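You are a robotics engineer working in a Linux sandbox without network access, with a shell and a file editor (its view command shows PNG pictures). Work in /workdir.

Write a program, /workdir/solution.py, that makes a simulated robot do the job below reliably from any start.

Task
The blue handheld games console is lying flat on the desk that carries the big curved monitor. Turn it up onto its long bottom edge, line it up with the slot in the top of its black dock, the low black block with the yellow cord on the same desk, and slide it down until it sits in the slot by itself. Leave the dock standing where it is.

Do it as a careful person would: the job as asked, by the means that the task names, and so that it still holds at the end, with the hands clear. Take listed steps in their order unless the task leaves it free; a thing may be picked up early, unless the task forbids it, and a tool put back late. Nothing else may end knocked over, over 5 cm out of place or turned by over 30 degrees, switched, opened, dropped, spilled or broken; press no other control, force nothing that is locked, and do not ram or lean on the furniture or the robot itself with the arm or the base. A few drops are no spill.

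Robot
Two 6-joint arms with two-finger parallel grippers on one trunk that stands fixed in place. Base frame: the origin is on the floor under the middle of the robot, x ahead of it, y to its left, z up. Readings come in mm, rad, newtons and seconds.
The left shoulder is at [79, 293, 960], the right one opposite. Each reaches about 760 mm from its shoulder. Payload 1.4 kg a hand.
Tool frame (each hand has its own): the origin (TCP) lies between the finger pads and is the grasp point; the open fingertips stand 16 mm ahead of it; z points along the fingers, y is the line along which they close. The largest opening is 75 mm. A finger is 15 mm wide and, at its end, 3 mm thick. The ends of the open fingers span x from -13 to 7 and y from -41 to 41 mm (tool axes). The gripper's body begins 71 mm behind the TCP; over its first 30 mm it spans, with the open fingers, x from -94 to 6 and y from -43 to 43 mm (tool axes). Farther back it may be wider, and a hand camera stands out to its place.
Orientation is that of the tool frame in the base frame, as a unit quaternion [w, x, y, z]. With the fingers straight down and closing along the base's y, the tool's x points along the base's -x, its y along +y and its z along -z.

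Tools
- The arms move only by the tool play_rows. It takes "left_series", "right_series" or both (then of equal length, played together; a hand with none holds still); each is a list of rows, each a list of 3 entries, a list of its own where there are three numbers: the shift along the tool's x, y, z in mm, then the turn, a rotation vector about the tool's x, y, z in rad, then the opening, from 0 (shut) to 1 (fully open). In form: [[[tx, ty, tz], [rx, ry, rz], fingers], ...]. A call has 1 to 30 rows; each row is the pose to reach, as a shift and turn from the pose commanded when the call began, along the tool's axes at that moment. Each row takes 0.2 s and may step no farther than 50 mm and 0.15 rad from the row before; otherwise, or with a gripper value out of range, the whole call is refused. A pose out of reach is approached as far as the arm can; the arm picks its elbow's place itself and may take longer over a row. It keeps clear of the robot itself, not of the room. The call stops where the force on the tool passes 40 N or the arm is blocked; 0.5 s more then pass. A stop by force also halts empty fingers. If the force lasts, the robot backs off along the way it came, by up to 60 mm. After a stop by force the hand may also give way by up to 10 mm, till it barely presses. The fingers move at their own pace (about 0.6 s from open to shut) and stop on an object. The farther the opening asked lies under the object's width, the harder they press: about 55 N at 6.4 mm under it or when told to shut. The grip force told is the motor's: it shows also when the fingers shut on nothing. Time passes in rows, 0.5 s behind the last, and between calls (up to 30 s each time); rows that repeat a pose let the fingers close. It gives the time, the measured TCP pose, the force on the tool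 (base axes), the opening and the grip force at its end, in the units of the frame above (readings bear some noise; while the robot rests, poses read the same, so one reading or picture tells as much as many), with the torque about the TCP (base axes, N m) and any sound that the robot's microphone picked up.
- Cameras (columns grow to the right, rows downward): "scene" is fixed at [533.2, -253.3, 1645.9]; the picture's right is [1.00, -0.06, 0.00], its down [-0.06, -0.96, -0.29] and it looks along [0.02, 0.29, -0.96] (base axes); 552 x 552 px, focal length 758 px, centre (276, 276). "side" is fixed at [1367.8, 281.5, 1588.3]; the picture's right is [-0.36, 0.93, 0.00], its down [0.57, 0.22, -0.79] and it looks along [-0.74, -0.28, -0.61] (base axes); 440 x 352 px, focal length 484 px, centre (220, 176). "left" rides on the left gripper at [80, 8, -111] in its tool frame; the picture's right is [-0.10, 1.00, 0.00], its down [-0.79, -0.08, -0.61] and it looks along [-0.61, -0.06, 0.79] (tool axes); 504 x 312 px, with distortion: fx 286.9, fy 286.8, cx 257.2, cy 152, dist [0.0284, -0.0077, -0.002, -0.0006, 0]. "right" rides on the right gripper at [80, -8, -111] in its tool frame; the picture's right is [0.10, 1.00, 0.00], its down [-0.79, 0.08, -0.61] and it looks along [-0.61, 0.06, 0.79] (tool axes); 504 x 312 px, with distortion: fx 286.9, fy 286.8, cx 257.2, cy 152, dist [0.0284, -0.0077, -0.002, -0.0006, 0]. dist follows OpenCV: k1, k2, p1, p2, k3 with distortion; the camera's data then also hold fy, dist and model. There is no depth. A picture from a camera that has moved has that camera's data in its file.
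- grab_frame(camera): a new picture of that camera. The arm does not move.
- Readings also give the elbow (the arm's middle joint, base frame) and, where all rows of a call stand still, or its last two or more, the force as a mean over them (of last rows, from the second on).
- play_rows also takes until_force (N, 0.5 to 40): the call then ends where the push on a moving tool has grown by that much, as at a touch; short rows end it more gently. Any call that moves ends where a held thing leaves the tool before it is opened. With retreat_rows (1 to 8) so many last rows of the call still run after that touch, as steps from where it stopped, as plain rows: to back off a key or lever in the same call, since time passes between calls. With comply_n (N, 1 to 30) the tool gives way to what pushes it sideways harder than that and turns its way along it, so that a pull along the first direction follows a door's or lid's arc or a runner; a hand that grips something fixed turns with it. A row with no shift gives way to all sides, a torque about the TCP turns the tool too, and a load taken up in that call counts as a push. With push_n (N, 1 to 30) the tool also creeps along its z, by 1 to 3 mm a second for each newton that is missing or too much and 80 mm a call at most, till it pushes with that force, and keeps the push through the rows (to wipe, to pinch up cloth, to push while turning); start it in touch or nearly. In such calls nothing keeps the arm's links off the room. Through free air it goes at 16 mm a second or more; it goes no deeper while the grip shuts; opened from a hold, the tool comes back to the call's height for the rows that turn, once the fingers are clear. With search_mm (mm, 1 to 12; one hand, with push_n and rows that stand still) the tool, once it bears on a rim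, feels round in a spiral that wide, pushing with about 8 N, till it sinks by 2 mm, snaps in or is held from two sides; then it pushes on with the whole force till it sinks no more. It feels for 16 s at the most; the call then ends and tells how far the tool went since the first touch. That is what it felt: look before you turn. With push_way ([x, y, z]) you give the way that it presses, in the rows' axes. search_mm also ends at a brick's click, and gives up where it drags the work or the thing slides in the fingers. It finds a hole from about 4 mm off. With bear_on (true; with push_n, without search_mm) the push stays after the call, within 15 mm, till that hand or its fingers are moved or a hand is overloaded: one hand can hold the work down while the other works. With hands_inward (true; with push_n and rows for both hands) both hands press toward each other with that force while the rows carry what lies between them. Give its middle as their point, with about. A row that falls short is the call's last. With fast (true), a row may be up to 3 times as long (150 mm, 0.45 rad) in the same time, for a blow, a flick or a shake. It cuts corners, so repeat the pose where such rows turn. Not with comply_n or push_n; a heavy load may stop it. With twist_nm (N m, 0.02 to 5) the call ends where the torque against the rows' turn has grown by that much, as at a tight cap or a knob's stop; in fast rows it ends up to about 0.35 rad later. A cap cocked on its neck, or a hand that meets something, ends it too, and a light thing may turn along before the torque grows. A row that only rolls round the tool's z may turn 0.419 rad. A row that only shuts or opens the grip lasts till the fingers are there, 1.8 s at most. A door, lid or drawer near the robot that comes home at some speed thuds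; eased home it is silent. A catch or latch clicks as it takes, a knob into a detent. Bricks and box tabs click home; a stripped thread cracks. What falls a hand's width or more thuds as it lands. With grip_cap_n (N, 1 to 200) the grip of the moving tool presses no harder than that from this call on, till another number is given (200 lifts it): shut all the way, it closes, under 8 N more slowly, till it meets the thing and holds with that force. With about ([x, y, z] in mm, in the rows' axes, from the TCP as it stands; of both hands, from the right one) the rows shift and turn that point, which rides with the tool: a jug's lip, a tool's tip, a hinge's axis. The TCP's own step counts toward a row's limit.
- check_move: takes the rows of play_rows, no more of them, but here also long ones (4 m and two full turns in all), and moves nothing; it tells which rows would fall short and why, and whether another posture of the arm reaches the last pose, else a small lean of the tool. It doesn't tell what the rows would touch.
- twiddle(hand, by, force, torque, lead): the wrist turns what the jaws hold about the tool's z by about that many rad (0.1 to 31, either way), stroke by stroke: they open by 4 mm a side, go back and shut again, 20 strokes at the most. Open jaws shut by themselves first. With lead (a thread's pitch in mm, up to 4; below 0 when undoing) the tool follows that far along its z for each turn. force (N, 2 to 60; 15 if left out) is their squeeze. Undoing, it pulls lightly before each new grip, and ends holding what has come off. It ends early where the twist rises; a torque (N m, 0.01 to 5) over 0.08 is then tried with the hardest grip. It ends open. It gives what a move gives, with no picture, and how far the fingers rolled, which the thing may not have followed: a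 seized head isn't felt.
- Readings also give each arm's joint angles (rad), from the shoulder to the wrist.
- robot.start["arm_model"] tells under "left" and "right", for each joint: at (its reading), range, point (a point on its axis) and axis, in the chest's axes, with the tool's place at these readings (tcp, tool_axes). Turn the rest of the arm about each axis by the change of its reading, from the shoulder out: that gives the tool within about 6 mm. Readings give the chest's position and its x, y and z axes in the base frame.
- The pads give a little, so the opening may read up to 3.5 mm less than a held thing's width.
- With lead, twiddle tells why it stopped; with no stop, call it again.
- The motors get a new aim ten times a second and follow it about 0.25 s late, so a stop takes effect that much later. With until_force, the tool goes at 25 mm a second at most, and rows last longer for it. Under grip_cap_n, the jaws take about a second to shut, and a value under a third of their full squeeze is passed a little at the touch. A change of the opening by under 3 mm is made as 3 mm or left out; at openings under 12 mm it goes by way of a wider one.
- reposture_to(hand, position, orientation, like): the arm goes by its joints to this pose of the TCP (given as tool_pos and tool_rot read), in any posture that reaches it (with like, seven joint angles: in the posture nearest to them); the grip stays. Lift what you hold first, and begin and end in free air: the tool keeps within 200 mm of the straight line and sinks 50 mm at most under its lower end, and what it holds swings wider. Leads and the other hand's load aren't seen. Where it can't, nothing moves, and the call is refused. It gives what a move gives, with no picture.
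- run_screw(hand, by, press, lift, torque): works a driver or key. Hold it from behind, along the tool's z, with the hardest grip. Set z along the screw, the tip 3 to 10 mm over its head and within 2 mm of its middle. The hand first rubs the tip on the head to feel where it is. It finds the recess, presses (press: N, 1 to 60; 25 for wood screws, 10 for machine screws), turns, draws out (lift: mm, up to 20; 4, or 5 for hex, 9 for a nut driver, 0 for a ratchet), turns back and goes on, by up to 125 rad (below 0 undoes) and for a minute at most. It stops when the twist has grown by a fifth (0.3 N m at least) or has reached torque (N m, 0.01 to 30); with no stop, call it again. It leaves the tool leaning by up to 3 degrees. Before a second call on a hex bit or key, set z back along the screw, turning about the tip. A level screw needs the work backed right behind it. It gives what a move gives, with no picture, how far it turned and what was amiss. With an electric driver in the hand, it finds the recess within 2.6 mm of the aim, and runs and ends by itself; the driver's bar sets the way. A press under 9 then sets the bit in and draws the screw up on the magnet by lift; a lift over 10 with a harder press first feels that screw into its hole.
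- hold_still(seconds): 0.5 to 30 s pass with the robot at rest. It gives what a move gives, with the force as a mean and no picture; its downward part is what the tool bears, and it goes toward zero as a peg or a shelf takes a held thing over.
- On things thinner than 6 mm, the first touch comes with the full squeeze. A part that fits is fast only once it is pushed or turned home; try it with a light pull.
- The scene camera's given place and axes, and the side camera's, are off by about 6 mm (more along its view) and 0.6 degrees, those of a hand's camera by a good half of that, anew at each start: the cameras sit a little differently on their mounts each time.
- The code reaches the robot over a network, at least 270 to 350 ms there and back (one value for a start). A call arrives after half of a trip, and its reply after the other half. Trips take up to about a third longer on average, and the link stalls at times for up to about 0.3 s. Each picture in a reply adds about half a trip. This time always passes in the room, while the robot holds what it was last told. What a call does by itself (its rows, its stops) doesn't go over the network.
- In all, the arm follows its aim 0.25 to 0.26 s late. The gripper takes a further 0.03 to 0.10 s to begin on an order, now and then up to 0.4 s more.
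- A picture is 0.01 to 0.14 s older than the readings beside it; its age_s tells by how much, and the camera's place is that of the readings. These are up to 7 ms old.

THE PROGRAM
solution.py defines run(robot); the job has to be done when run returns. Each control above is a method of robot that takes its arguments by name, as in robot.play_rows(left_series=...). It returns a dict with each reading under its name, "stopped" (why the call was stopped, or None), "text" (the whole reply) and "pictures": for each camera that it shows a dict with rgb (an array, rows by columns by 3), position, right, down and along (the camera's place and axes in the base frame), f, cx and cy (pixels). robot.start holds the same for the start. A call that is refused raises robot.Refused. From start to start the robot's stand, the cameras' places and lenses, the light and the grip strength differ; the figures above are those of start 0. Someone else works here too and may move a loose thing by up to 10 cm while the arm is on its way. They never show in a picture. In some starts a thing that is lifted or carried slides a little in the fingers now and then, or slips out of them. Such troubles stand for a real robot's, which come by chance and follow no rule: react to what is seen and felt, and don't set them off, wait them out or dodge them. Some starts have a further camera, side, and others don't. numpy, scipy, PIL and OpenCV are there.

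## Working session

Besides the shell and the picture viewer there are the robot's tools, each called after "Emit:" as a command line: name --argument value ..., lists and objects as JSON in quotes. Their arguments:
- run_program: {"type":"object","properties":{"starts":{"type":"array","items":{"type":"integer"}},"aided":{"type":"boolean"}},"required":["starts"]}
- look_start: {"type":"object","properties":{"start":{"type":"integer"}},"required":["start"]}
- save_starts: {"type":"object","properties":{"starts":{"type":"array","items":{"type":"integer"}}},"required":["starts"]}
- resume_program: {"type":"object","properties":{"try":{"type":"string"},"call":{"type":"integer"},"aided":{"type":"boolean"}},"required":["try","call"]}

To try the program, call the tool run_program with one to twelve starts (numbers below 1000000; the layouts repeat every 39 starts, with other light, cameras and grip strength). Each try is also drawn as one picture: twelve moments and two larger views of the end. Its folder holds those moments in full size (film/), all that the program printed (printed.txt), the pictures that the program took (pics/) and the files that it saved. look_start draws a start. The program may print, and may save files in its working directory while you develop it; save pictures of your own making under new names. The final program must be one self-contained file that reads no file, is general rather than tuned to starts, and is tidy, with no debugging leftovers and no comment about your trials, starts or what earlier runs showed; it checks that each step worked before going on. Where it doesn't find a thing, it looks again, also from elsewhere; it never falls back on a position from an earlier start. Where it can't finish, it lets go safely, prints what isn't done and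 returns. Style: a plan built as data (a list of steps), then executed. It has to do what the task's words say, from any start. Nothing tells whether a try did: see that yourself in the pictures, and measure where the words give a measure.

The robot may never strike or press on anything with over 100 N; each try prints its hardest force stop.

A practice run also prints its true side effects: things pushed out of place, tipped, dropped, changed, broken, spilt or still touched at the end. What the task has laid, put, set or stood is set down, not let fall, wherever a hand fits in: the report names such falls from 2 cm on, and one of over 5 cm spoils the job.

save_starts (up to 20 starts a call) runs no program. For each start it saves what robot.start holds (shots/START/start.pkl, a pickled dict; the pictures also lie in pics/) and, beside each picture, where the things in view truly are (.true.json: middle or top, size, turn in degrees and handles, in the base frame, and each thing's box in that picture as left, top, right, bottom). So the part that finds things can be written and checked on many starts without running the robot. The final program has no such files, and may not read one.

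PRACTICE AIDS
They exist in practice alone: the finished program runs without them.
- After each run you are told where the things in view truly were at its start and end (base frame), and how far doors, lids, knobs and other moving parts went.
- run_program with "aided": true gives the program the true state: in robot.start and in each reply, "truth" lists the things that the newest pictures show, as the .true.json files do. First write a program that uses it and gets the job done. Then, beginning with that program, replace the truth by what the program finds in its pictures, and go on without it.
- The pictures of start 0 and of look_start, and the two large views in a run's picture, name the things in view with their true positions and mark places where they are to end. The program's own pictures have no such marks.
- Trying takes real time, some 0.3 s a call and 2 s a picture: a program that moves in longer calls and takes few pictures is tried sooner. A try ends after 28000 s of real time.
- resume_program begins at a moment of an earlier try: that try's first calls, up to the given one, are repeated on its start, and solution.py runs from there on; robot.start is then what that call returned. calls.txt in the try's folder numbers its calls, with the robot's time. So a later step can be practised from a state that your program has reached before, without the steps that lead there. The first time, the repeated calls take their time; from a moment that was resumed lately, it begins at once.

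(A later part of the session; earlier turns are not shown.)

```bash
cd /workdir; python dev/summ.py 018 | cut -c1-330; grep -h " find" runs/018_start{0,1,2,3,9}/log.txt | cut -c1-250; echo; awk '/FAULT/{f=1} f' runs/018_start8/log.txt | cut -c1-250 | head -70
```

```text
   0 t 192 dock {} grip [-1.  5. -0.] [ 6.  4. -6.] miss 5 err [1.6 1.6 1.7] | [-7.6 0.6 58. ] yaw 0 tilt 0 foot 12 contacts 7.0 Could not bring it to the dock: the console has slid in the fingers. fault ('bring', 2, 0.6, 'd') FAULT drop at TRUE [-108.1 -171.3   49. ] yaw -27 tilt 2 foot -1 dock  after 17.8 TRUE [-106.3 -172.3  
   1 t 161 dock {} grip [0. 1. 0.] [ 3. -2.  1.] miss 0 err [0.8 0.6 0.7] | [-4.9 1.5 58. ] yaw 1 tilt 0 foot 12 contacts 7.0 fault ('turn', 2, 0.5, 'd') FAULT drop at TRUE [ -98.9 -196.6   51. ] yaw -28 tilt 23 foot 4 dock  after 17.8 TRUE [ -92.7 -180.6   46. ] yaw -27 tilt 25 foot 0 dock [62 Could not bring it to the dock: th
   2 t 198 dock {'slide': (1, 0), 'find ': (1, 0), 'watch': (1, 0), 'appro': (1, 0), 'take ': (1, 0), 'check': (1, 0)} grip [ 0. -2. -0.] [ 1. -3.  2.] miss 4 err [24.2  3.3 37.3] | [-2.2 2.3 58. ] yaw 2 tilt 0 foot 12 contacts 7.2 fault ('slide it d', 2, 0.5, 'd') FAULT drop at TRUE [-7.6  0.6 80. ] yaw 0 tilt 1 foot 33 dock [5
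   3 t 200 dock {'take ': (4, 3), 'slide': (4, 3), 'check': (4, 3)} grip [-2.  1.  0.] [2. 1. 1.] miss 1 err [1.9 1.4 1.6] | [-6.2 1.4 58. ] yaw 1 tilt 0 foot 12 contacts 6.3 fault ('bring', 1, 1.0, 'd') FAULT drop at TRUE [  0.6 -81.9  72. ] yaw 0 tilt 1 foot 25 dock [628. after 17.4 TRUE [ -6.1 -81.7  47. ] yaw -1 tilt 1 foot 
   8 t 3150 dock {} grip [ 0.  6. -1.] [-2.  4. -2.] miss 0 err  | [ -10.3 -106.7 10. ] yaw -8 tilt 90 foot 0 contacts 7.1 fault ('line', 1, 0.5, 'd') FAULT drop at TRUE [ -7.1 -34.7 105. ] yaw 1 tilt 0 foot 58 dock [628. after 0.0 TRUE [ -20.6 -106.8   10. ] yaw -6 tilt 90 foot 0 dock [628. Could not line it up with the slot: t
   9 t 106 dock {} grip [-3. -7.  0.] [ 0. -8.  3.] miss 2 err [1.2 0.8 1.2] | [-0.9 0.5 58. ] yaw 0 tilt 0 foot 12 contacts 6.6 fault ('turn', 1, 0.9, 'd') FAULT drop at TRUE [-108.7 -212.9   38. ] yaw -28 tilt 52 foot -1 dock after 17.7 TRUE [-105.9 -209.8   36. ] yaw -31 tilt 51 foot 0 dock [62 Done: the console sits in its d
 find1 console [ 649.1 -157.8  729. ] 0 up 1.0 [0.94, 0.86, 0.86]   cpu 1.6
== find the console and the dock
 find2 console [ 645.9 -155.8  729. ] 0 up 1.0 [0.94, 0.93, 0.84]  TRUE [-107.2 -227.3    9. ] yaw -28 tilt 90 foot 0 dock [628.0, 85.0] 28.0 cpu 1.7
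 find3 dock [633.2  91.5 719.9] 28 up 1.0 [0.78, 0.89, 0.93] EST [-108.1 -227.5    9.4] ypr [-27.9  -0.   -0.1] grip [-150.1  -19.8  262.5] [ 69.7  37.9 -62.1] TRUE [-107.2 -227.3    9. ] yaw -28 tilt 90 foot 0 dock [628.0, 85.0] 28.0 cpu 1.5
== find its bottom edge
 find1 console None  cpu 3.3
== find the console and the dock
 find2 console [638.7 -69.2 729. ] 0 up 1.0 [0.87, 0.82, 0.92]  TRUE [-107.2 -227.3    9. ] yaw -28 tilt 90 foot 0 dock [628.0, 185.0] 28.0 cpu 1.6
 find3 dock [628.  182.2 720. ] 28 up 1.0 [0.83, 0.89, 0.96] EST [-109.2 -227.6    9.2] ypr [-28.  -0.  -0.] grip [-142.3 -114.3  274.6] [ 69.   32.7 -60.3] TRUE [-107.2 -227.3    9. ] yaw -28 tilt 90 foot 0 dock [628.0, 185.0] 28.0 cpu 1.6
== find its bottom edge
 find1 console [ 582.1 -123.6  729. ] -0 up 1.0 [0.9, 0.92, 0.85]   cpu 1.4
== find the console and the dock
 find2 console [ 586.5 -116.1  729. ] -0 up 1.0 [0.89, 0.88, 0.85]  TRUE [-107.2 -227.3    9. ] yaw -28 tilt 90 foot 0 dock [578.0, 135.0] 28.0 cpu 1.6
 find3 dock [576.9 135.6 720. ] 28 up 1.0 [0.94, 0.94, 0.98] EST [-108.3 -228.7    9.1] ypr [-27.9  -0.   -0. ] grip [-96.7 -67.4 262.8] [ 69.2  38.5 -58.8] TRUE [-107.2 -227.3    9. ] yaw -28 tilt 90 foot 0 dock [578.0, 135.0] 28.0 cpu 1.4
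 find4 console [ 587.1 -117.   729. ] -0 up 1.0 [0.93, 0.86, 0.84]  TRUE [-106.4 -227.7    9. ] yaw -28 tilt 90 foot 0 dock [578.0, 135.0] 28.0 cpu 1.6
 find5 dock [575.4 135.2 720. ] 28 up 1.0 [0.93, 0.91, 0.94] EST [-108.3 -229.1    9.2] ypr [-27.8  -0.   -0. ] grip [-93.8 -62.2 279.7] [ 66.7  34.  -62.5] TRUE [-106.4 -227.7    9. ] yaw -28 tilt 90 foot 0 dock [578.0, 135.0] 28.0 cpu 1.1
== find its bottom edge
== find the console and the dock
 find6 console [545.5 126.7 778. ] 30 up 0.0 [0.62, 0.6, 0.71]  TRUE [-28.2   0.3  58. ] yaw 0 tilt 0 foot 12 dock [579.0, 135.0] 28.0 cpu 1.8
 find7 dock [571.3 139.  719.9] 29 up 1.0 [0.86, 0.68, 0.95] EST [-28.4   0.8  58.2] ypr [  1.   -0.1 -90. ] grip [-185.1 -216.9 -194.8] [ 2.7 23.8  8.9] TRUE [-28.2   0.3  58. ] yaw 0 tilt 0 foot 12 dock [579.0, 135.0] 28.0 cpu 2.8
 find1 console [ 638.5 -108.4  729. ] 0 up 1.0 [0.8, 0.87, 0.91]   cpu 1.6
== find the console and the dock
 find2 console [ 639.4 -111.   729. ] -0 up 1.0 [0.94, 0.76, 0.89]  TRUE [-107.2 -227.3    9. ] yaw -28 tilt 90 foot 0 dock [628.0, 135.0] 28.0 cpu 1.4
 find3 dock [632.7 137.9 720. ] 28 up 1.0 [0.82, 0.86, 0.94] EST [-108.9 -226.8    9.2] ypr [-27.8   0.   -0. ] grip [-139.5  -69.1  271.4] [ 70.1  37.3 -60.9] TRUE [-107.2 -227.3    9. ] yaw -28 tilt 90 foot 0 dock [628.0, 135.0] 28.0 cpu 1.1
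== find its bottom edge
== find the console and the dock
 find4 console [621.2 135.4 778. ] 29 up 0.0 [0.82, 0.61, 0.82]  TRUE [-12.9   1.2  58. ] yaw 1 tilt 0 foot 12 dock [628.0, 135.0] 28.0 cpu 1.7
 find5 dock [633.5 139.7 720. ] 28 up 1.0 [0.85, 0.66, 0.98] EST [-12.8   1.5  58.1] ypr [  0.9  -0.  -90.1] grip [-252.5 -217.3 -171.3] [ 2.4 23.5  7.7] TRUE [-12.9   1.2  58. ] yaw 1 tilt 0 foot 12 dock [628.0, 135.0] 28.0 cpu 1.6
 find1 console None  cpu 3.7
== find the console and the dock
 find2 console [640.7 -64.9 729. ] -0 up 1.0 [0.86, 0.78, 0.8]  TRUE [-107.2 -227.3    9. ] yaw -28 tilt 90 foot 0 dock [628.0, 185.0] 28.0 cpu 1.3
 find3 dock [633.5 186.9 720. ] 28 up 1.0 [0.86, 0.83, 0.94] EST [-109.  -227.4    9.1] ypr [-27.9   0.   -0. ] grip [-143.8 -112.   271.1] [ 68.   34.7 -60. ] TRUE [-107.2 -227.3    9. ] yaw -28 tilt 90 foot 0 dock [628.0, 185.0] 28.0 cpu 1.4
== find its bottom edge

FAULT drop at TRUE [ -7.1 -34.7 105. ] yaw 1 tilt 0 foot 58 dock [628.0, 85.0] 28.0
after 0.0 TRUE [ -20.6 -106.8   10. ] yaw -6 tilt 90 foot 0 dock [628.0, 85.0] 28.0
Could not line it up with the slot: the console slipped out of the fingers.
== set it down
== clear the hands
   right at [558.  17. 876.] cmd [0. 0. 0.] moved [3.  0.3 7.7] off [3.  0.3 7.7] [ 0.3 -1.3  0.2] F [1.7, 0.1, -1.9] gap 45.1 q4 -0.10 t 77.4   
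   right at [507. -10. 934.] cmd [-63.2  -0.1  49. ] moved [-57.8   0.2  58. ] off [ 8.4  0.6 16.7] [ 0.4 -3.3  0.3] F [7.9, 3.8, -0.9] gap 45.1 q4 -0.09 t 79.6   
   left at [328. 313. 926.] cmd [-73.4 196.8 -17.1] moved [-76.1 193.8 -13.8] off [-1.  -3.3 -0. ] [-0.   0.1 -0.5] F [-0.8, -0.4, -1.2] gap 0.0 q4 0.94 t 82.0   
   right at [ 401. -293.  859.] cmd [-229.8 -200.9  -60.7] moved [-226.4 -200.2  -74.5] off [11.9  1.3  2.6] [ 0.4 -3.4 -0.1] F [-1.5, 1.8, -0.4] gap 75.0 q4 0.27 t 85.2   
== find the console and the dock
   left at [ 388.  192. 1002.] cmd [  -4.9 -140.1   76.7] moved [  -3.3 -134.7   75.8] off [ 0.1  2.1 -0.9] [-0.1 -0.1  0.7] F [-6.8, 2.0, -3.6] gap 75.0 q4 1.03 t 87.6   
   right at [ 379. -192. 1017.] cmd [ 39.7 101.1 153.9] moved [ 28.1  99.2 157.8] off [ 0.  -0.4  6.3] [ 0.7 -3.5  0.2] F [-6.2, -2.6, -4.5] gap 75.0 q4 1.05 t 89.8   
 find4 console [660.5 -16.2 729. ] 22 up 1.0 [0.81, 0.62, 0.78]  TRUE [ -20.6 -106.8   10. ] yaw -6 tilt 90 foot 0 dock [628.0, 85.0] 28.0 cpu 1.8
 find5 dock [628.2  88.1 719.9] 28 up 1.0 [0.82, 0.89, 0.92] EST [ -20.8 -107.1    9.2] ypr [-6.  -0.1 -0.1] grip [-218.4  -46.4  284.4] [ 77.7  18.6 -48.1] TRUE [ -20.6 -106.8   10. ] yaw -6 tilt 90 foot 0 dock [628.0, 85.0] 28.0 cpu 1.4
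   right at [ 409. -291.  864.] cmd [ -30.1 -104.4 -153.1] moved [ -19.7 -101.6 -152.5] off [10.4  2.4  6.9] [ 0.4 -3.5 -0.2] F [4.3, -0.1, 1.2] gap 75.0 q4 0.30 t 96.2   
== slide it to the desk's edge
   right at [615. -19. 821.] cmd [306.1 144.8 -66.3] moved [309.9 143.5 -42.8] off [14.2  1.1 30.4] [ 0.7 -4.1  0.3] F [-12.5, -7.0, 1.4] gap 56.0 q4 0.07 t 99.6   
  #30 scene cons:0.78/51 EST [ -20.8 -107.1    9.2] ypr [-6.1 -0.1 -0.1] grip [65.7 25.3 88.8] [ 60.6   3.  -66.1] TRUE [ -20.6 -106.8   10. ] yaw -6 tilt 90 foot 0 dock [628.0, 85.0] 28.0
  #31 scene cons:0.79/51 EST [ -20.7 -107.1    9.2] ypr [-6.1 -0.1 -0.1] grip [65.6 25.4 88.8] [ 60.7   3.  -66.1] TRUE [ -20.6 -106.8   10. ] yaw -6 tilt 90 foot 0 dock [628.0, 85.0] 28.0
  #32 right cons:0.55/41 EST [ -20.8 -107.1    9.2] ypr [-6.1 -0.1 -0.1] grip [65.6 21.7 81.1] [ 60.5   3.4 -65. ] TRUE [ -20.6 -106.8   10. ] yaw -6 tilt 90 foot 0 dock [628.0, 85.0] 28.0
   right at [651. -10. 774.] cmd [ 32.6 -14.  -48.7] moved [ 35.6  -8.7 -47.1] off [17.2  6.4 32. ] [ 1.  -4.   0.1] F [-10.0, -4.1, 2.5] gap 56.0 q4 0.12 t 102.6   
   right at [650. -15. 770.] cmd [-3.  -5.3 -1.6] moved [-3.3 -4.6 -4.4] off [16.8  7.1 29.2] [ 0.9 -3.5 -0.1] F [8.3, 4.7, -2.1] gap 56.0 q4 0.12 t 103.8   
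   right at [670.  -9. 767.] cmd [  0.4  -0.7 -37.2] moved [20.6 -4.1 -2.7] off [37.1  3.8 63.7] [ 0.4 -8.5  0. ] F [-6.7, -2.2, 5.1] gap 56.0 q4 -0.00 t 106.2   
   right at [ 661. -104.  746.] cmd [-49.4 -78.7   0. ] moved [-52.1 -79.8 -20.9] off [34.3  2.8 42.8] [ 0.2 -7.6  0.3] F [-2.9, -1.8, 3.8] gap 56.0 q4 -0.19 t 110.9   
   right at [ 653. -107.  748.] cmd [ 2.8  1.  20.9] moved [-8.6  1.5  1.9] off [22.9  3.3 23.8] [ 0.6 -4.9  0.2] F [6.7, 2.5, -2.2] gap 56.0 q4 -0.15 t 112.7   
   right at [ 660. -102.  772.] cmd [22.9  3.3 38.8] moved [ 8.4  1.2 23.7] off [8.4 1.2 8.7] [ 0.5 -1.7 -0.3] F [3.4, 0.3, -3.7] gap 56.0 q4 -0.12 t 116.7   
   right at [ 600. -100.  816.] cmd [-53.   28.2  40. ] moved [-51.9  29.3  43.8] off [ 9.4  2.4 12.5] [ 0.7 -2.1 -0. ] F [8.5, 3.0, -2.3] gap 56.0 q4 -0.21 t 118.0   
   right at [ 402. -295.  862.] cmd [-267.7  -77.8   55.7] moved [-266.9  -79.1   46.3] off [10.3  1.1  3.1] [ 0.3 -3.5 -0. ] F [5.4, 0.4, 0.0] gap 56.0 q4 0.23 t 121.0   
   left at [391. 191. 997.] cmd [ 4.2 -2.8 -4.8] moved [ 1.7 -1.3 -6.2] off [-2.4  2.6 -1.5] [0.2 0.2 0.5] F [-4.0, 0.5, -2.2] gap 75.0 q4 1.03 t 122.7   
   right at [ 380. -190. 1016.] cmd [ 42.1 103.  149.5] moved [ 30.6 103.2 153.8] off [-1.2  1.3  7.3] [ 0.7 -3.6  0.1] F [-5.9, -2.4, -4.9] gap 75.0 q4 1.02 t 124.9   
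 find6 console [658.  -16.1 729. ] 22 up 1.0 [0.8, 0.58, 0.73]  TRUE [ -20.6 -106.8   10. ] yaw -6 tilt 90 foot 0 dock [628.0, 85.0] 28.0 cpu 1.8
 find7 dock [625.3  87.8 719.9] 28 up 1.0 [0.82, 0.86, 0.95] EST [ -20.4 -107.1    9.3] ypr [-6.1 -0.1 -0.1] grip [-216.1  -45.   285.8] [ 77.3  17.5 -48.3] TRUE [ -20.6 -106.8   10. ] yaw -6 tilt 90 foot 0 dock [628.0, 85.0] 28.0 cpu 1.5
   right at [ 414. -293.  863.] cmd [ -30.5 -106.2 -154.6] moved [ -18.3 -106.8 -152.7] off [11.   0.6  9.2] [ 0.  -3.4 -0.1] F [-1.1, 1.6, 3.8] gap 75.0 q4 0.29 t 131.2   
   right at [612. -17. 816.] cmd [302.1 149.3 -67.6] moved [304.4 150.4 -47. ] off [13.3  1.7 29.8] [ 0.4 -4.1  0.3] F [-10.9, -5.4, 0.7] gap 56.0 q4 0.04 t 134.5   
  #33 scene cons:0.80/53 EST [ -20.3 -107.1    9.3] ypr [-6.1 -0.1 -0.1] grip [63.8 27.6 85.8] [ 60.6   2.8 -66. ] TRUE [ -20.6 -106.8   10. ] yaw -6 tilt 90 foot 0 dock [628.0, 85.0] 28.0
  #34 scene cons:0.81/53 EST [ -20.4 -107.1    9.3] ypr [-6.1 -0.1 -0.1] grip [63.9 27.8 85.8] [ 60.6   2.8 -66. ] TRUE [ -20.6 -106.8   10. ] yaw -6 tilt 90 foot 0 dock [628.0, 85.0] 28.0
  #35 right cons:0.59/46 EST [ -20.5 -107.1    9.3] ypr [-6.1 -0.1 -0.1] grip [64.1 24.5 76. ] [ 60.5   3.2 -65.3] TRUE [ -20.6 -106.8   10. ] yaw -6 tilt 90 foot 0 dock [628.0, 85.0] 28.0
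   right at [650. -10. 775.] cmd [ 33.7 -17.  -43.7] moved [ 36.6 -11.5 -40.7] off [16.1  7.2 32.8] [ 1.1 -3.9  0.1] F [-12.7, -5.2, 2.3] gap 56.0 q4 0.13 t 137.3   
   right at [651. -16. 771.] cmd [-2.8 -5.5 -3. ] moved [-1.7 -5.5 -4.7] off [17.2  7.1 31.1] [ 1.2 -3.7 -0.1] F [2.0, 1.2, 0.6] gap 56.0 q4 0.11 t 138.5   
   right at [670.  -8. 767.] cmd [ -1.1   0.1 -38.3] moved [20.  -2.4 -3.7] off [38.4  4.6 65.6] [ 0.2 -8.8  0.4] F [-2.4, 0.6, 5.3] gap 56.0 q4 -0.01 t 140.9   
   right at [ 665. -105.  747.] cmd [-47.9 -79.9   0. ] moved [-50.1 -82.7 -19.9] off [36.3  1.8 45.7] [-0.1 -7.9  0.4] F [3.6, 1.6, 1.6] gap 56.0 q4 -0.17 t 145.5   
   right at [ 655. -107.  748.] cmd [ 2.1  2.8 19.9] moved [-9.   2.9  0.9] off [25.1  1.9 26.7] [ 0.3 -5.6  0.1] F [6.3, 1.9, -2.9] gap 56.0 q4 -0.16 t 147.3   
   right at [ 662. -102.  773.] cmd [25.1  1.9 41.7] moved [ 7.8  1.4 24.9] off [7.8 1.4 9.9] [ 0.6 -1.7 -0.2] F [-3.4, -2.0, -1.8] gap 56.0 q4 -0.13 t 151.5   
   right at [604. -99. 817.] cmd [-53.   28.2  40. ] moved [-50.   29.3  44.3] off [10.8  2.5 14.2] [ 0.7 -2.2  0.2] F [8.2, 2.9, -3.1] gap 56.0 q4 -0.21 t 152.9   
   right at [ 404. -296.  861.] cmd [-269.5  -78.3   53.9] moved [-268.4  -80.1   43.9] off [11.8  0.7  4.2] [ 0.5 -3.2 -0.3] F [3.8, 0.4, -1.1] gap 56.0 q4 0.24 t 155.9   
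   left at [396. 191. 998.] cmd [ 5.9 -0.4  0.5] moved [ 4.  -0.9  0.7] off [-3.4  1.1 -0.3] [0.2 0.  0.4] F [-2.4, -0.5, -1.6] gap 75.0 q4 1.03 t 157.5   
   right at [ 380. -191. 1014.] cmd [ 41.8 103.6 150.1] moved [ 28.2 103.6 153.2] off [-1.9  0.8  7.2] [ 0.9 -3.5  0. ] F [-5.7, -2.9, -4.6] gap 75.0 q4 1.01 t 159.7   
 find8 console [655.3 -16.4 729. ] 22 up 1.0 [0.81, 0.58, 0.81]  TRUE [ -19.7 -107.3   10. ] yaw -6 tilt 90 foot 0 dock [628.0, 85.0] 28.0 cpu 2.0
 find9 dock [622.4  87.4 719.9] 28 up 1.0 [0.82, 0.88, 0.93] EST [ -20.2 -107.1    9.2] ypr [-6.1 -0.1 -0.1] grip [-216.1  -46.6  283.5] [ 76.8  17.8 -47.9] TRUE [ -19.7 -107.3   10. ] yaw -6 tilt 90 foot 0 dock [628.0, 85.0] 28.0 cpu 1.3
   right at [ 418. -291.  863.] cmd [ -28.1 -105.  -152.4] moved [ -13.8 -105.6 -150.8] off [12.4  0.2  8.7] [ 0.2 -3.5 -0.3] F [-0.7, 1.3, 2.5] gap 75.0 q4 0.28 t 166.0   
   right at [610. -16. 817.] cmd [297.6 150.2 -67.3] moved [298.8 152.4 -46.2] off [13.6  2.4 29.8] [ 0.4 -3.7  0.3] F [-10.2, -6.3, 1.8] gap 56.0 q4 0.05 t 169.5   
  #36 scene cons:0.80/53 EST [ -19.8 -107.1    9.2] ypr [-6.2 -0.1 -0.1] grip [62.2 28.5 86.4] [ 60.9   3.4 -66. ] TRUE [ -19.7 -107.3   10. ] yaw -6 tilt 90 foot 0 dock [628.0, 85.0] 28.0
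  #37 scene cons:0.80/53 EST [ -20.1 -107.1    9.2] ypr [-6.1 -0.1 -0.1] grip [62.6 28.8 86.4] [ 61.    3.3 -65.9] TRUE [ -19.7 -107.3   10. ] yaw -6 tilt 90 foot 0 dock [628.0, 85.0] 28.0
  #38 right cons:0.61/48 EST [ -20.2 -107.1    9.2] ypr [-6.1 -0.1 -0.1] grip [62.9 26.  77.4] [ 60.8   3.8 -65.4] TRUE [ -19.7 -107.3   10. ] yaw -6 tilt 90 foot 0 dock [628.0, 85.0] 28.0
   right at [650. -12. 775.] cmd [ 34.6 -18.5 -45. ] moved [ 37.3 -15.2 -42.2] off [16.3  5.6 32.6] [ 0.8 -3.9  0.1] F [1.2, 0.9, -0.9] gap 56.0 q4 0.10 t 172.3   
   right at [650. -14. 772.] cmd [-2.8 -3.3 -2.8] moved [-1.  -2.2 -2.7] off [18.1  6.7 32.7] [ 1.  -3.9 -0.2] F [-4.9, -1.7, 2.3] gap 56.0 q4 0.10 t 173.5   
   right at [670.  -7. 767.] cmd [ -1.7  -1.1 -40.1] moved [21.  -3.1 -5.1] off [40.8  4.7 67.7] [ 0.2 -9.5  0.1] F [-0.4, -1.0, 4.1] gap 56.0 q4 -0.02 t 176.1   
   right at [ 663. -105.  746.] cmd [-46.6 -81.3   0. ] moved [-52.5 -82.7 -21.1] off [34.9  3.2 46.6] [ 0.2 -7.6  0.3] F [-0.9, -1.0, 3.1] gap 56.0 q4 -0.17 t 180.7   
   right at [ 659. -106.  748.] cmd [ 5.9  1.5 21.1] moved [-3.5  1.1  1.6] off [25.5  2.8 27.1] [ 0.3 -5.5  0.3] F [-0.3, -0.3, 0.1] gap 56.0 q4 -0.17 t 182.5   
   right at [ 665. -100.  772.] cmd [25.5  2.8 42.1] moved [ 7.9  2.7 24.3] off [7.9 2.7 9.3] [ 0.6 -1.4  0.2] F [1.7, 0.5, -3.4] gap 56.0 q4 -0.13 t 186.7   
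   right at [ 607. -100.  815.] cmd [-53.   28.2  40. ] moved [-51.2  27.   42.8] off [ 9.7  1.5 12.1] [ 0.6 -2.   0.4] F [7.1, 3.3, -2.7] gap 56.0 q4 -0.23 t 188.1   
   right at [ 404. -294.  862.] cmd [-270.7  -76.9   56.1] moved [-269.9  -76.    46.9] off [10.4  2.4  2.9] [ 0.4 -3.3 -0. ] F [7.1, 0.3, -2.5] gap 56.0 q4 0.23 t 191.0   
   left at [401. 193. 999.] cmd [ 4.6  0.2 -0.1] moved [ 4.6 -0.7  0.5] off [-2.4  0.1  0.7] [ 0.2 -0.4  0.5] F [-4.0, -0.2, -0.6] gap 75.0 q4 1.03 t 192.7   
   right at [ 384. -192. 1014.] cmd [ 42.2 101.1 149.3] moved [ 30.3  99.5 152.5] off [-1.7  0.8  6.1] [ 0.6 -3.7  0.2] F [-3.8, -2.0, -3.1] gap 75.0 q4 1.00 t 194.9   
 find10 console [653.1 -16.4 729. ] 22 up 1.0 [0.81, 0.57, 0.77]  TRUE [ -19.7 -107.3   10. ] yaw -6 tilt 90 foot 0 dock [628.0, 85.0] 28.0 cpu 1.7
 find11 dock [619.7  87.1 719.9] 28 up 1.0 [0.84, 0.91, 0.96] EST [ -19.7 -107.     9.2] ypr [-6.2 -0.1 -0.1] grip [-212.7  -49.5  283.9] [ 76.9  17.3 -48. ] TRUE [ -19.7 -107.3   10. ] yaw -6 tilt 90 foot 0 dock [628.0, 85.0] 28.0 cpu 1.5
   right at [ 417. -290.  865.] cmd [ -29.2 -103.3 -152.7] moved [ -17.5 -102.5 -148.8] off [10.1  1.6 10. ] [ 0.3 -3.4 -0.3] F [-0.3, 0.9, 2.6] gap 75.0 q4 0.30 t 201.1   
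   right at [614. -16. 815.] cmd [298.3 149.9 -69.6] moved [302.4 149.8 -50. ] off [14.2  1.4 29.5] [ 0.4 -4.1  0.3] F [-8.9, -5.3, 2.0] gap 56.0 q4 0.04 t 204.5   
  #39 scene cons:0.80/53 EST [ -19.3 -107.     9.2] ypr [-6.2 -0.1 -0.1] grip [65.5 26.5 84.9] [ 60.7   2.9 -66.3] TRUE [ -19.7 -107.3   10. ] yaw -6 tilt 90 foot 0 dock [628.0, 85.0] 28.0
  #40 scene cons:0.79/52 EST [ -19.6 -107.     9.2] ypr [-6.2 -0.1 -0.1] grip [65.8 26.7 84.9] [ 60.7   2.9 -66.3] TRUE [ -19.7 -107.3   10. ] yaw -6 tilt 90 foot 0 dock [628.0, 85.0] 28.0
```

View /workdir/runs/018_start8/film.png

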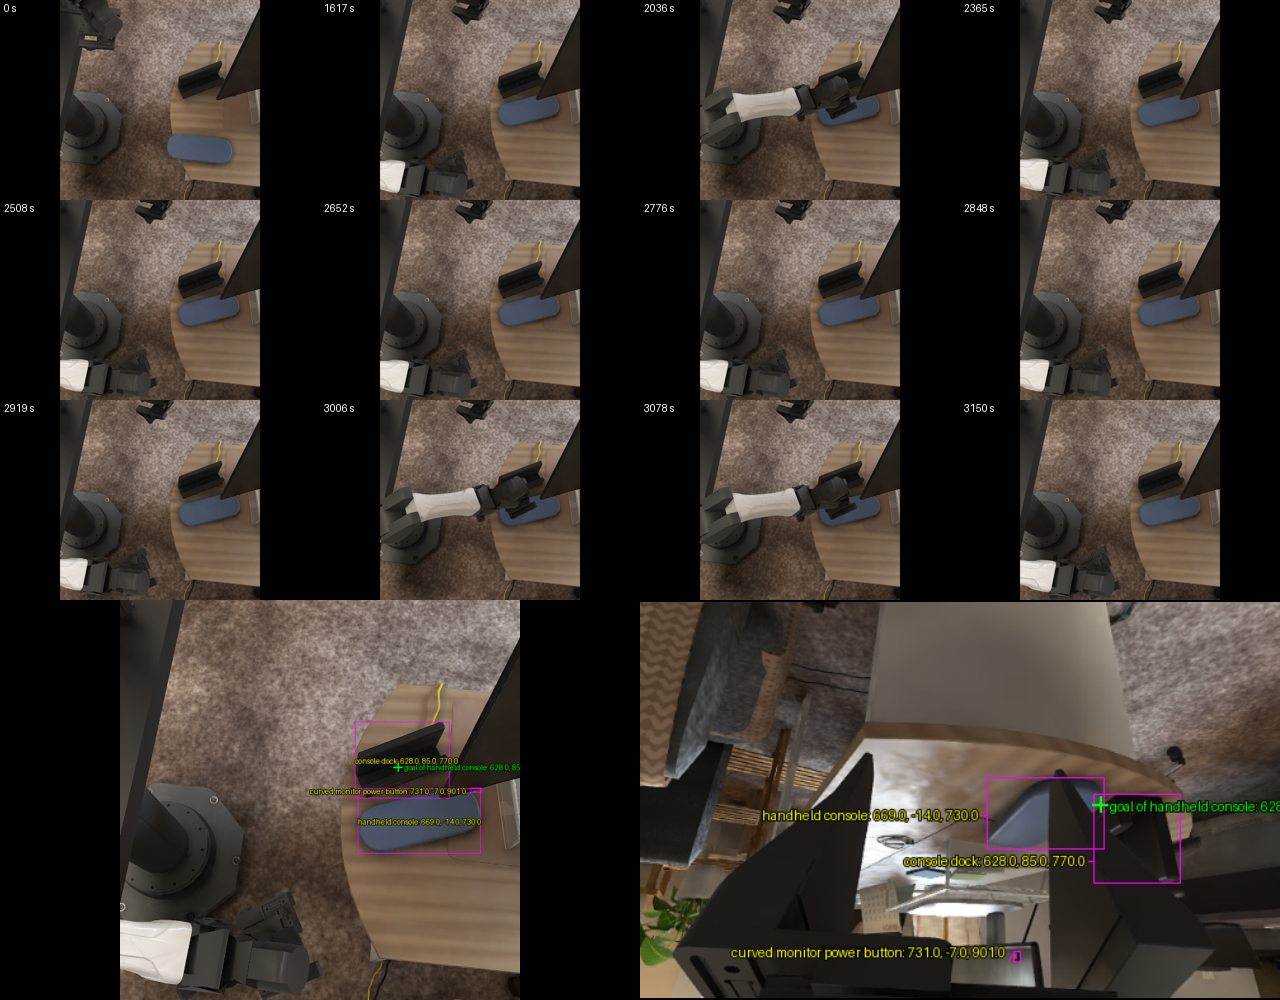

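```bash
cd /workdir; f(){ grep -v "^  #[0-9]* \(left\|right\)" $1 | sed 's/ dock \[.*//; s/ q4.*t / t /' | cut -c1-215; }; f runs/018_start0/log.txt | awk '/== take hold/{f=1} f' | head -120
```

```text
== take hold
   right at [ 517. -178.  738.] cmd [38.2 53.4 -1.9] moved [37.1 51.9 -2.1] off [-0.1 -0.6  1.7] [ 0.2 -0.2 -0. ] F [-1.8, -2.2, 4.1] gap 75.1 t 37.3   
   right at [ 516. -176.  736.] cmd [1.1 1.5 0.2] moved [-0.1  1.7 -1.9] off [-1.4 -0.5 -0.4] [0.3 0.1 0.2] F [-0.6, -1.4, -2.3] gap 75.1 t 38.5   
   right at [ 518. -175.  736.] cmd [ 1.2 -0.1  2.1] moved [ 1.5  0.5 -0.1] off [-1.1  0.1 -2.5] [0.5 0.4 0.1] F [0.5, -0.6, 1.5] gap 75.1 t 39.9   
   right at [ 527. -175.  746.] cmd [ 6.6 -2.3  4.8] moved [ 8.2 -4.   9.3] off [ 0.4 -1.6  2. ] [-0.4  0.  -0.4] F [0.8, -0.7, 3.5] gap 75.1 t 41.9   
   right at [ 524. -174.  742.] cmd [-1.5  1.7 -4.5] moved [-1.1  2.4 -3.7] off [ 0.8 -0.8  2.7] [-0.2 -0.1 -0.3] F [-1.6, -0.3, 5.7] gap 75.1 t 43.2   
   right at [ 521. -173.  739.] cmd [-0.1 -0.3  9.5] moved [-3.1  2.4 -2.9] off [-2.2  1.9 -9.7] [ 0.8  1.2 -0.3] F [1.7, -0.7, -4.5] gap 33.7 t 45.8   
   right at [ 523. -172.  751.] cmd [0. 0. 0.] moved [ 2.6 -0.  11.5] off [0.4 1.8 1.8] [-0.  -0.8  0.3] F [1.1, -0.4, -1.7] gap 17.8 t 47.2   
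  #15 scene cons:0.94/103 EST [-105.9 -224.4   21.4] ypr [-27.   -0.2 -14.8] grip [-2.6  3.8  0.1] [-0.   0.3  0.1] TRUE [-105.  -225.1   20. ] yaw -28 tilt 76 foot 0
== turn it up
   right at [ 520. -159.  779.] cmd [ 6.7 14.1 39.2] moved [ 3.6 12.6 28.4] off [-2.6  0.3 -9. ] [ 0.8  1.1 -0.2] F [2.8, 0.2, -7.0] gap 17.8 t 51.6   
   right at [ 518. -158.  780.] cmd [ 3.   1.5 10.8] moved [-2.   1.8  1.4] off [ -7.6   0.7 -18.3] [ 1.4  3.3 -0.7] F [4.3, 0.1, -6.2] gap 17.8 t 52.9   
  #18 scene cons:0.93/91 EST [-113.5 -213.3   43.7] ypr [-28.    1.3 -40.8] grip [-1.   5.1  0. ] [-0.1 -0.5  0.2] TRUE [-112.3 -213.3   40. ] yaw -28 tilt 49 foot -2
   right at [ 521. -112.  811.] cmd [31.9 36.8 27.6] moved [24.8 38.7 30.8] off [-14.8   2.6 -15.2] [1.1 3.4 0.5] F [-3.6, -2.3, -2.1] gap 17.8 t 58.9   
   right at [ 529. -110.  810.] cmd [ 7.2 -1.9 -3.2] moved [ 7.9 -1.4 -0.9] off [-14.1   3.1 -12.9] [0.8 3.2 1.1] F [-4.9, -2.2, 0.6] gap 17.8 t 60.1   
   right at [ 530. -110.  810.] cmd [-0.7 -0.5 -2.3] moved [ 1.2 -0.9 -0.2] off [-12.2   2.8 -10.8] [0.9 3.  1. ] F [-7.1, -3.8, 0.2] gap 17.8 t 61.4   
  #21 scene cons:0.62/43 EST [ -95.7 -174.9   49.9] ypr [-26.5   1.9 -90.4] grip [ 11.3 -12.5  -0.2] [ 0.1 -2.3  0.3] TRUE [ -95.2 -174.8   48. ] yaw -27 tilt 2 foot -1
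== bring it to the dock
   right at [ 526. -110.  812.] cmd [-0.9  0.2 18. ] moved [-3.7  1.6  2.3] off [-15.    4.1 -26.6] [1.2 5.  1. ] F [8.0, 3.1, -7.8] gap 17.8 t 64.5   
   right at [ 524. -113.  820.] cmd [ 2.8 -1.4 15.7] moved [-3.1 -1.   7.8] off [-20.9   4.5 -34.5] [1.2 6.8 1. ] F [3.8, 1.3, -5.4] gap 17.8 t 65.9   
   right at [ 526. -112.  823.] cmd [ 5.9 -0.4  7.9] moved [ 1.8 -0.   2.8] off [-25.    4.9 -39.6] [1.2 8.  1. ] F [0.6, 0.7, -6.2] gap 17.8 t 67.1   
  #24 scene cons:0.60/44 EST [-102.3 -176.2   60.5] ypr [-26.4   0.5 -91.7] grip [ 11.4 -19.5  -0.3] [ 0.1 -1.4  0.3] TRUE [-100.6 -176.4   60. ] yaw -27 tilt 2 foot 12
Could not bring it to the dock: the console has slid in the fingers.
== set it down
   right at [ 530. -111.  822.] cmd [ -0.7  -0.7 -12.1] moved [ 3.7 -1.1 -0.6] off [-20.6   4.5 -28.1] [0.6 6.6 0.9] F [2.5, 1.4, -2.0] gap 17.8 t 70.4   
   right at [ 528. -111.  820.] cmd [ -4.4   0.4 -11.5] moved [-0.9  0.9 -2.9] off [-17.1   5.  -19.5] [0.8 5.2 0.9] F [-3.8, -0.8, -1.0] gap 17.8 t 72.0   
   right at [ 524. -113.  809.] cmd [-3.5 -0.5 -8.6] moved [ -4.3   0.  -10.4] off [-17.9   5.5 -21.2] [1.2 5.2 1.1] F [-2.0, 0.3, -0.7] gap 17.8 t 73.2   
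   right at [ 523. -112.  807.] cmd [-17.1   5.  -22.5] moved [-1.4  1.2 -1.8] off [-2.2  1.7 -0.6] [0.5 0.3 0.2] F [-1.0, 0.1, 0.2] gap 17.8 t 76.1   
   right at [ 523. -112.  807.] cmd [0. 0. 0.] moved [-0.  -0.2 -0.1] off [-2.2  1.5 -0.7] [0.4 0.4 0.3] F [-0.9, -0.7, 0.3] gap 44.8 t 77.6   
== take hold
   right at [ 512. -112.  796.] cmd [-15.1   7.5 -17.8] moved [ -9.6   5.  -11. ] off [ 3.3 -1.   6.2] [ 0.2 -0.5  0.2] F [0.0, -1.8, 2.2] gap 44.8 t 79.1   
   right at [ 506. -113.  789.] cmd [-5.5  2.5 -6.8] moved [-5.3  2.4 -7.4] off [ 3.5 -1.2  5.6] [ 0.  -0.7  0.2] F [-0.3, -1.2, 2.2] gap 44.8 t 80.4   
   right at [ 507. -112.  781.] cmd [ 5.6  0.6 -4.1] moved [ 1.1  0.6 -7.5] off [-1.  -1.1  2.2] [-0.1 -0.3  0. ] F [-5.0, -2.9, 3.7] gap 44.8 t 82.2   
   right at [ 511. -109.  786.] cmd [ 4.5 -0.   3.4] moved [5.1 0.5 4.4] off [-0.4 -0.6  3.3] [-0.1 -0.5  0. ] F [-3.3, -2.4, 0.3] gap 44.8 t 83.5   
   right at [ 512. -110.  786.] cmd [-1.3 -0.8 -1.5] moved [ 0.2 -0.7 -0.2] off [ 1.2 -0.6  4.6] [-0.1 -0.8 -0. ] F [-1.2, -0.7, 2.1] gap 33.7 t 85.3   
   right at [ 512. -110.  785.] cmd [0. 0. 0.] moved [-0.1 -0.3 -0.1] off [ 1.1 -0.9  4.5] [-0.1 -0.8 -0.3] F [-1.6, -1.0, 1.6] gap 17.8 t 86.8   
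  #29 scene cons:0.59/46 EST [-102.4 -172.8   45.9] ypr [-26.2  -0.5 -89.9] grip [ 1.5 -1.8  0.2] [ 0.2  0.2 -0.1] TRUE [-101.  -172.8   46. ] yaw -27 tilt 0 foot 0
== bring it to the dock
fault ('bring', 2, 0.6, 'd')
   right at [ 510. -110.  790.] cmd [ 0.1 -0.  15.7] moved [-1.5  0.4  4.4] off [-0.5 -0.5 -6.8] [-0.1  0.2 -0.2] F [2.6, 1.3, -3.1] gap 17.8 t 89.9   
   right at [ 506. -113.  794.] cmd [ 1.6 -0.4 11.3] moved [-4.7 -0.7  3.7] off [ -6.7  -0.8 -14.4] [ 0.1  2.1 -0.2] F [4.0, 2.0, -6.2] gap 17.8 t 91.1   
FAULT drop at TRUE [-108.1 -171.3   49. ] yaw -27 tilt 2 foot -1
after 17.8 TRUE [-106.3 -172.3   46. ] yaw -27 tilt 0 foot 0
  #32 scene cons:0.61/46 EST [-107.8 -172.2   45.9] ypr [-26.    0.1 -90.6] grip [ 1.  -7.5  0.3] [ 0.4  1.8 -0.2] TRUE [-106.3 -172.3   46. ] yaw -27 tilt 1 foot 0
   right at [ 497. -115.  804.] cmd [ 5.1 -0.4 25. ] moved [-9.3  1.8 11. ] off [-21.    2.1 -28.7] [0.2 5.6 0.4] F [0.9, -0.5, -6.4] gap 17.8 t 99.0   
   right at [ 503. -112.  809.] cmd [14.4 -2.1 14. ] moved [ 6.2 -0.   5.1] off [-29.2   4.2 -37.6] [0.7 7.9 0.7] F [-1.1, 0.3, -6.0] gap 17.8 t 100.2   
   right at [ 511. -109.  816.] cmd [ 8.2 -2.1  8.9] moved [ 9.2 -1.3  7.2] off [-28.2   5.  -39.3] [1.2 7.9 0.9] F [0.7, 0.8, -7.1] gap 17.8 t 101.6   
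  #35 scene cons:0.63/47 EST [-101.7 -169.5   66.3] ypr [-25.9   0.4 -89.3] grip [-0.8 -8.4  0.2] [ 0.4  2.  -0.2] TRUE [-100.8 -168.4   67. ] yaw -26 tilt 1 foot 20
   right at [569. -48. 871.] cmd [87.3 36.2  8.8] moved [79.3 26.9 54.1] off [-36.2  -4.2   6. ] [-2.   8.3 -3.9] F [-21.3, -6.8, 15.2] gap 21.5 t 106.6   
   right at [607. -29. 828.] cmd [  8.    9.2 -45.3] moved [ 42.9  -0.9 -42.4] off [ -1.3 -14.4   8.8] [-1.8 -0.3 -3.2] F [-5.5, -3.8, 4.0] gap 17.8 t 108.2   
   right at [586. -26. 829.] cmd [-34.9  10.2  -2.9] moved [-17.7  11.9   0.8] off [ 15.9 -12.7  12.5] [-1.5 -4.4 -1.9] F [4.8, 1.7, -2.4] gap 17.8 t 110.1   
  #40 scene cons:MISS EST [  8.3 -93.9  54.3] ypr [ -1.6   2.7 -87.8] grip [ -0.5 -23.8   1. ] [ 0.2 -7.9 -0.3] TRUE [ 10.5 -99.6  48. ] yaw -5 tilt 6 foot -1
  #43 scene cons:MISS EST [  9.3 -92.4  51.6] ypr [ -0.4  -0.3 -89.6] grip [  4.2 -39.3   0.8] [ 0.1 -2.6 -0.5] TRUE [ 10.5 -99.6  48. ] yaw -5 tilt 6 foot -1
Could not bring it to the dock: the console has slid in the fingers.
== set it down
   right at [585. -26. 828.] cmd [ 0.3  0.4 -1.7] moved [-1.   0.7 -0.6] off [ 14.6 -12.4  13.6] [-1.2 -4.1 -1.9] F [0.5, -1.1, 1.3] gap 17.8 t 115.2   
   right at [586. -28. 829.] cmd [ 15.9 -12.7   9.5] moved [ 0.2 -2.2  0.5] off [-1.  -1.9  4.6] [ 0.1  0.2 -0.2] F [-2.2, -1.9, 0.9] gap 17.8 t 117.7   
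   right at [586. -28. 829.] cmd [0. 0. 0.] moved [ 0.   0.4 -0.1] off [-1.  -1.4  4.5] [ 0.1  0.2 -0.2] F [-1.9, -1.9, 0.4] gap 44.8 t 119.5   
== take hold
   right at [578. -30. 790.] cmd [-11.2   0.8 -42.9] moved [ -8.    1.2 -39. ] off [ 2.2 -1.   8.4] [-0.1 -0.9 -0.3] F [-3.7, -2.5, 1.4] gap 44.8 t 121.2   
   right at [577. -31. 788.] cmd [-3.2 -0.4 -3.9] moved [-1.3 -0.2 -2.1] off [ 4.  -0.8 10.2] [ 0.1 -1.6 -0.1] F [-1.9, -1.1, 2.2] gap 44.8 t 122.5   
   right at [573. -33. 782.] cmd [-1.9 -0.2 -1.8] moved [-4.2  0.1 -6.2] off [ 1.7 -0.5  5.8] [ 0.2 -0.9 -0. ] F [-3.4, -1.7, 1.6] gap 44.8 t 123.8   
   right at [588. -33. 786.] cmd [13.4 -9.   4. ] moved [13.  -6.8  4.6] off [1.2 1.7 6.3] [ 0.  -0.7 -0.1] F [2.5, 0.7, 0.3] gap 44.8 t 125.9   
   right at [589. -34. 786.] cmd [ 0.4 -2.2 -0.6] moved [ 0.  -1.7 -0.5] off [0.8 2.2 6.4] [-0.  -0.5 -0.2] F [-4.6, -1.4, 2.1] gap 44.8 t 127.2   
   right at [589. -36. 782.] cmd [ 1.  -1.9 -0.9] moved [-0.8 -1.9 -3.3] off [-0.9  2.1  4. ] [ 0.1 -0.1 -0.2] F [-6.6, -3.6, 1.6] gap 33.7 t 129.1   
   right at [591. -38. 783.] cmd [0. 0. 0.] moved [ 0.8 -2.3  0.6] off [-0.2 -0.2  4.6] [-0.2 -0.4 -0.7] F [-2.5, -1.1, 1.0] gap 17.8 t 130.5   
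  #48 scene cons:MISS EST [ 11.6 -98.6  45.3] ypr [ -0.2  -0.3 -90. ] grip [ 2.1  2.7 -0.2] [ 0.2  0.4 -0.3] TRUE [  8.8 -96.4  47. ] yaw 1 tilt 1 foot 0
== bring it to the dock
   right at [587. -40. 789.] cmd [ 0.   0.  26.4] moved [-3.8 -0.   5.9] off [ -4.   -0.3 -16. ] [-0.2  0.9 -0.8] F [-4.5, -1.2, -3.1] gap 17.8 t 134.0   
   right at [583. -42. 795.] cmd [ 3.8  0.  20.5] moved [-5.4  0.1  6.2] off [-13.1  -0.2 -30.3] [-0.1  3.8 -0.5] F [0.5, 0.6, -5.1] gap 17.8 t 135.4   
   right at [582. -43. 796.] cmd [ 9.2 -0.1 14.3] moved [-0.7  0.2  1.5] off [-23.    0.  -43.1] [ 0.1  7.1 -0.2] F [0.4, 0.9, -5.1] gap 17.8 t 136.6   
  #51 scene cons:0.34/18 EST [ -1.5 -97.1  50.7] ypr [  0.6   3.2 -89.7] grip [ 2.2  2.7 -0.2] [ 0.3  0.5 -0. ] TRUE [ -2.8 -94.8  52. ] yaw 1 tilt 3 foot 0
   right at [586. -40. 804.] cmd [11.3 -0.5 14.4] moved [5.3 0.4 7.8] off [-29.    0.8 -49.7] [0.3 8.7 0.4] F [3.0, 0.8, -5.1] gap 17.8 t 139.8   
   right at [592. -38. 809.] cmd [ 6.  -0.8  6.6] moved [ 5.5 -1.2  4.9] off [-29.5   0.4 -51.3] [0.4 9.  0.1] F [2.2, 0.2, -6.1] gap 17.8 t 141.1   
   right at [592. -38. 810.] cmd [0.5 0.4 1.7] moved [0.1 0.  0.5] off [-29.9   0.1 -52.5] [ 0.6  9.2 -0. ] F [0.2, -0.2, -6.0] gap 17.8 t 142.4   
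  #54 scene cons:MISS EST [  10.  -101.5   68.2] ypr [ -0.4   0.6 -89.8] grip [ 2.9  2.1 -0.4] [0.2 0.5 0.1] TRUE [  8.7 -98.6  69. ] yaw 0 tilt 0 foot 23
   right at [575. -31. 824.] cmd [-17.   15.5   6.6] moved [-11.4  14.6  14.4] off [-24.3  -0.8 -44.7] [0.4 8.3 0.2] F [7.9, 3.2, -3.9] gap 17.8 t 146.5   
   right at [570. -33. 817.] cmd [-5.6  0.8 -7.8] moved [-5.6  0.5 -6.9] off [-24.3  -1.1 -43.7] [0.3 7.8 0. ] F [4.9, 3.0, -4.5] gap 17.8 t 147.7   
   right at [570. -33. 816.] cmd [ 0.   0.3 -0.9] moved [-0.5 -0.2 -0.7] off [-24.8  -1.7 -43.5] [ 0.3  7.6 -0.1] F [-1.4, -1.2, -3.2] gap 17.8 t 149.0   
  #59 scene cons:MISS EST [ -9.  -86.1  69. ] ypr [  0.    4.  -90.2] grip [ 2.6  2.2 -0.5] [ 0.2 -4.1  0.1] TRUE [ -9.7 -84.3  70. ] yaw 0 tilt 4 foot 16
   right at [569. -32. 813.] cmd [ 0.4  1.1 -0.4] moved [-0.1  1.3 -3.1] off [-25.3  -1.5 -46.2] [ 0.   8.5 -0.1] F [6.2, 1.5, -5.7] gap 17.8 t 152.2   
   right at [569. -32. 815.] cmd [ 0.5 -0.2  2.7] moved [0.2 0.2 1.4] off [-25.5  -1.1 -47.5] [-0.1  8.6 -0.1] F [-0.4, -0.3, -5.5] gap 17.8 t 153.5   
  #62 scene cons:MISS EST [ -7.7 -84.9  73.8] ypr [ -0.    0.2 -90.4] grip [ 2.8  2.5 -0.5] [ 0.1 -4.3  0.2] TRUE [ -7.9 -83.   75. ] yaw 0 tilt 1 foot 28
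   right at [558. -10. 846.] cmd [-0.1 25.2 33.8] moved [ 0.9 24.  31.3] off [-24.6  -2.4 -49.9] [-0.2  8.5  0.3] F [-3.0, -2.5, -6.2] gap 17.8 t 157.3   
   right at [558. -10. 849.] cmd [-1.   1.2  2.5] moved [0.1 0.3 2.9] off [-23.6  -3.3 -49.5] [-0.2  8.4  0.4] F [1.2, -0.1, -6.3] gap 17.8 t 158.6   
  #65 scene cons:0.34/24 EST [ -6.5 -60.  108.3] ypr [  0.1  -0.1 -90.2] grip [ 2.8  2.8 -0.5] [ 0.1 -4.6  0.2] TRUE [ -6.4 -58.9 108. ] yaw 0 tilt 1 foot 62
== line it up with the slot
   right at [531.  33. 853.] cmd [-7.2 50.3 -2. ] moved [-3.8 50.7  3.7] off [-20.2  -2.9 -43.8] [-0.9  7.7  0.7] F [5.3, 2.9, -4.3] gap 17.8 t 162.4   
   right at [528.  31. 848.] cmd [-3.3 -0.5 -5.7] moved [-4.1 -0.4 -4.7] off [-21.   -2.9 -42.7] [-1.   7.8  0.5] F [6.3, 4.5, -5.9] gap 17.8 t 163.6   
  #68 scene cons:0.59/42 EST [-15.3 -10.  107.3] ypr [ -0.1  -0.2 -90.4] grip [ 3.5  2.6 -0.6] [ 0.1 -4.4  0.2] TRUE [-15.  -9. 107.] yaw 0 tilt 1 foot 61
   right at [523.  38. 848.] cmd [ 0.8  9.8 -7. ] moved [-0.4  8.8  0.3] off [-22.2  -3.9 -35.4] [-1.1  7.3  0.3] F [-0.7, -1.8, -4.8] gap 17.8 t 166.8   
   right at [523.  40. 846.] cmd [ 1.2  1.  -7.3] moved [ 0.8  1.1 -2.5] off [-22.6  -3.8 -30.6] [-1.   7.   0.4] F [-2.3, -1.5, -1.7] gap 17.8 t 168.1   
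   right at [522.  39. 839.] cmd [ 0.4 -0.  -4.8] moved [-1.3 -0.2 -7.2] off [-24.3  -4.  -32.9] [-1.   7.4  0.4] F [-3.9, -3.8, -2.1] gap 17.8 t 169.3   
  #71 scene cons:0.78/54 EST [-16.5  -0.2  98.9] ypr [ -0.1   0.2 -90.6] grip [ 3.9  2.8 -0.6] [ 0.1 -4.4  0.2] TRUE [-16.1  -0.5  98. ] yaw 0 tilt 1 foot 52
== slide it down
   right at [528.  42. 828.] cmd [  3.4  -0.  -14.5] moved [  6.    0.1 -10.4] off [-21.7  -3.9 -28.9] [-1.1  6.5  0.3] F [-1.2, -1.0, -0.1] gap 17.8 t 172.7   
  #74 scene cons:0.72/49 EST [-10.7   2.2  86.3] ypr [  0.1   1.5 -90. ] grip [ 4.1  3.  -0.7] [ 0.1 -6.8  0.1] TRUE [-10.2   2.   86. ] yaw 0 tilt 2 foot 36
   right at [530.  44. 813.] cmd [  1.9  -2.  -16.8] moved [  2.7   0.6 -15.4] off [-20.9  -1.3 -27.5] [-0.9  6.7  0.3] F [-0.1, 0.6, -0.8] gap 17.8 t 176.3   
  #77 scene cons:0.70/47 EST [-8.2  3.5 72.5] ypr [  0.3   0.2 -89.8] grip [ 5.1  3.3 -0.7] [ 0.1 -6.3  0.1] TRUE [-6.7  2.4 72. ] yaw 0 tilt 1 foot 24
   right at [530.  42. 799.] cmd [ -1.3  -2.8 -13.8] moved [ -1.   -1.4 -13.5] off [-20.6   0.1 -27.1] [-0.7  6.9  0.7] F [0.6, 0.4, -0.1] gap 17.8 t 179.7   
  #80 scene cons:0.94/38 EST [-9.4  2.3 59.8] ypr [  0.4   0.1 -90. ] grip [ 5.7  4.  -0.6] [ 0.1 -6.2  0. ] TRUE [-8.5  1.1 59. ] yaw 0 tilt 1 foot 12
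   right at [529.  42. 797.] cmd [-19.2  -1.6 -29.2] moved [-0.8  0.4 -2.1] off [-2.2  2.1  0. ] [0.3 0.2 0.5] F [-4.8, -3.1, 1.4] gap 17.8 t 184.9   
  #83 scene cons:0.94/39 EST [-9.2  2.2 59.7] ypr [  0.4  -0.  -89.9] grip [ 5.9  4.3 -0.6] [ 0.1 -6.1 -0. ] TRUE [-7.6  0.6 58. ] yaw 0 tilt 0 foot 12
== let go
   right at [529.  42. 798.] cmd [-3.  0.  0.] moved [0.3 0.2 0.4] off [1.1 2.3 0.4] [0.2 0.1 0.5] F [-0.6, -0.1, -0.8] gap 26.6 t 188.2   
   right at [488.  17. 790.] cmd [-45.    0.2   0. ] moved [-47.7  -3.5  -7.6] off [-1.6 -1.5 -7.2] [0.  1.2 0.1] F [5.2, 2.3, -2.9] gap 26.6 t 190.2   
   right at [467. -48. 833.] cmd [-50.2 -49.8  40. ] moved [-49.3 -47.3  42.8] off [-0.6  1.  -4.4] [-0.1  0.4 -0.3] F [4.3, 4.3, -2.7] gap 74.7 t 192.2   
== check the seat
  #86 scene cons:0.88/61 EST [-9.   1.6 59.1] ypr [  0.5  -0.5 -90.1] grip [-92.  -35.1 -49.9] [ 1.1 -5.1  0.5] TRUE [-7.6  0.6 58. ] yaw 0 tilt 0 foot 12
Done: the console sits in its dock.
```

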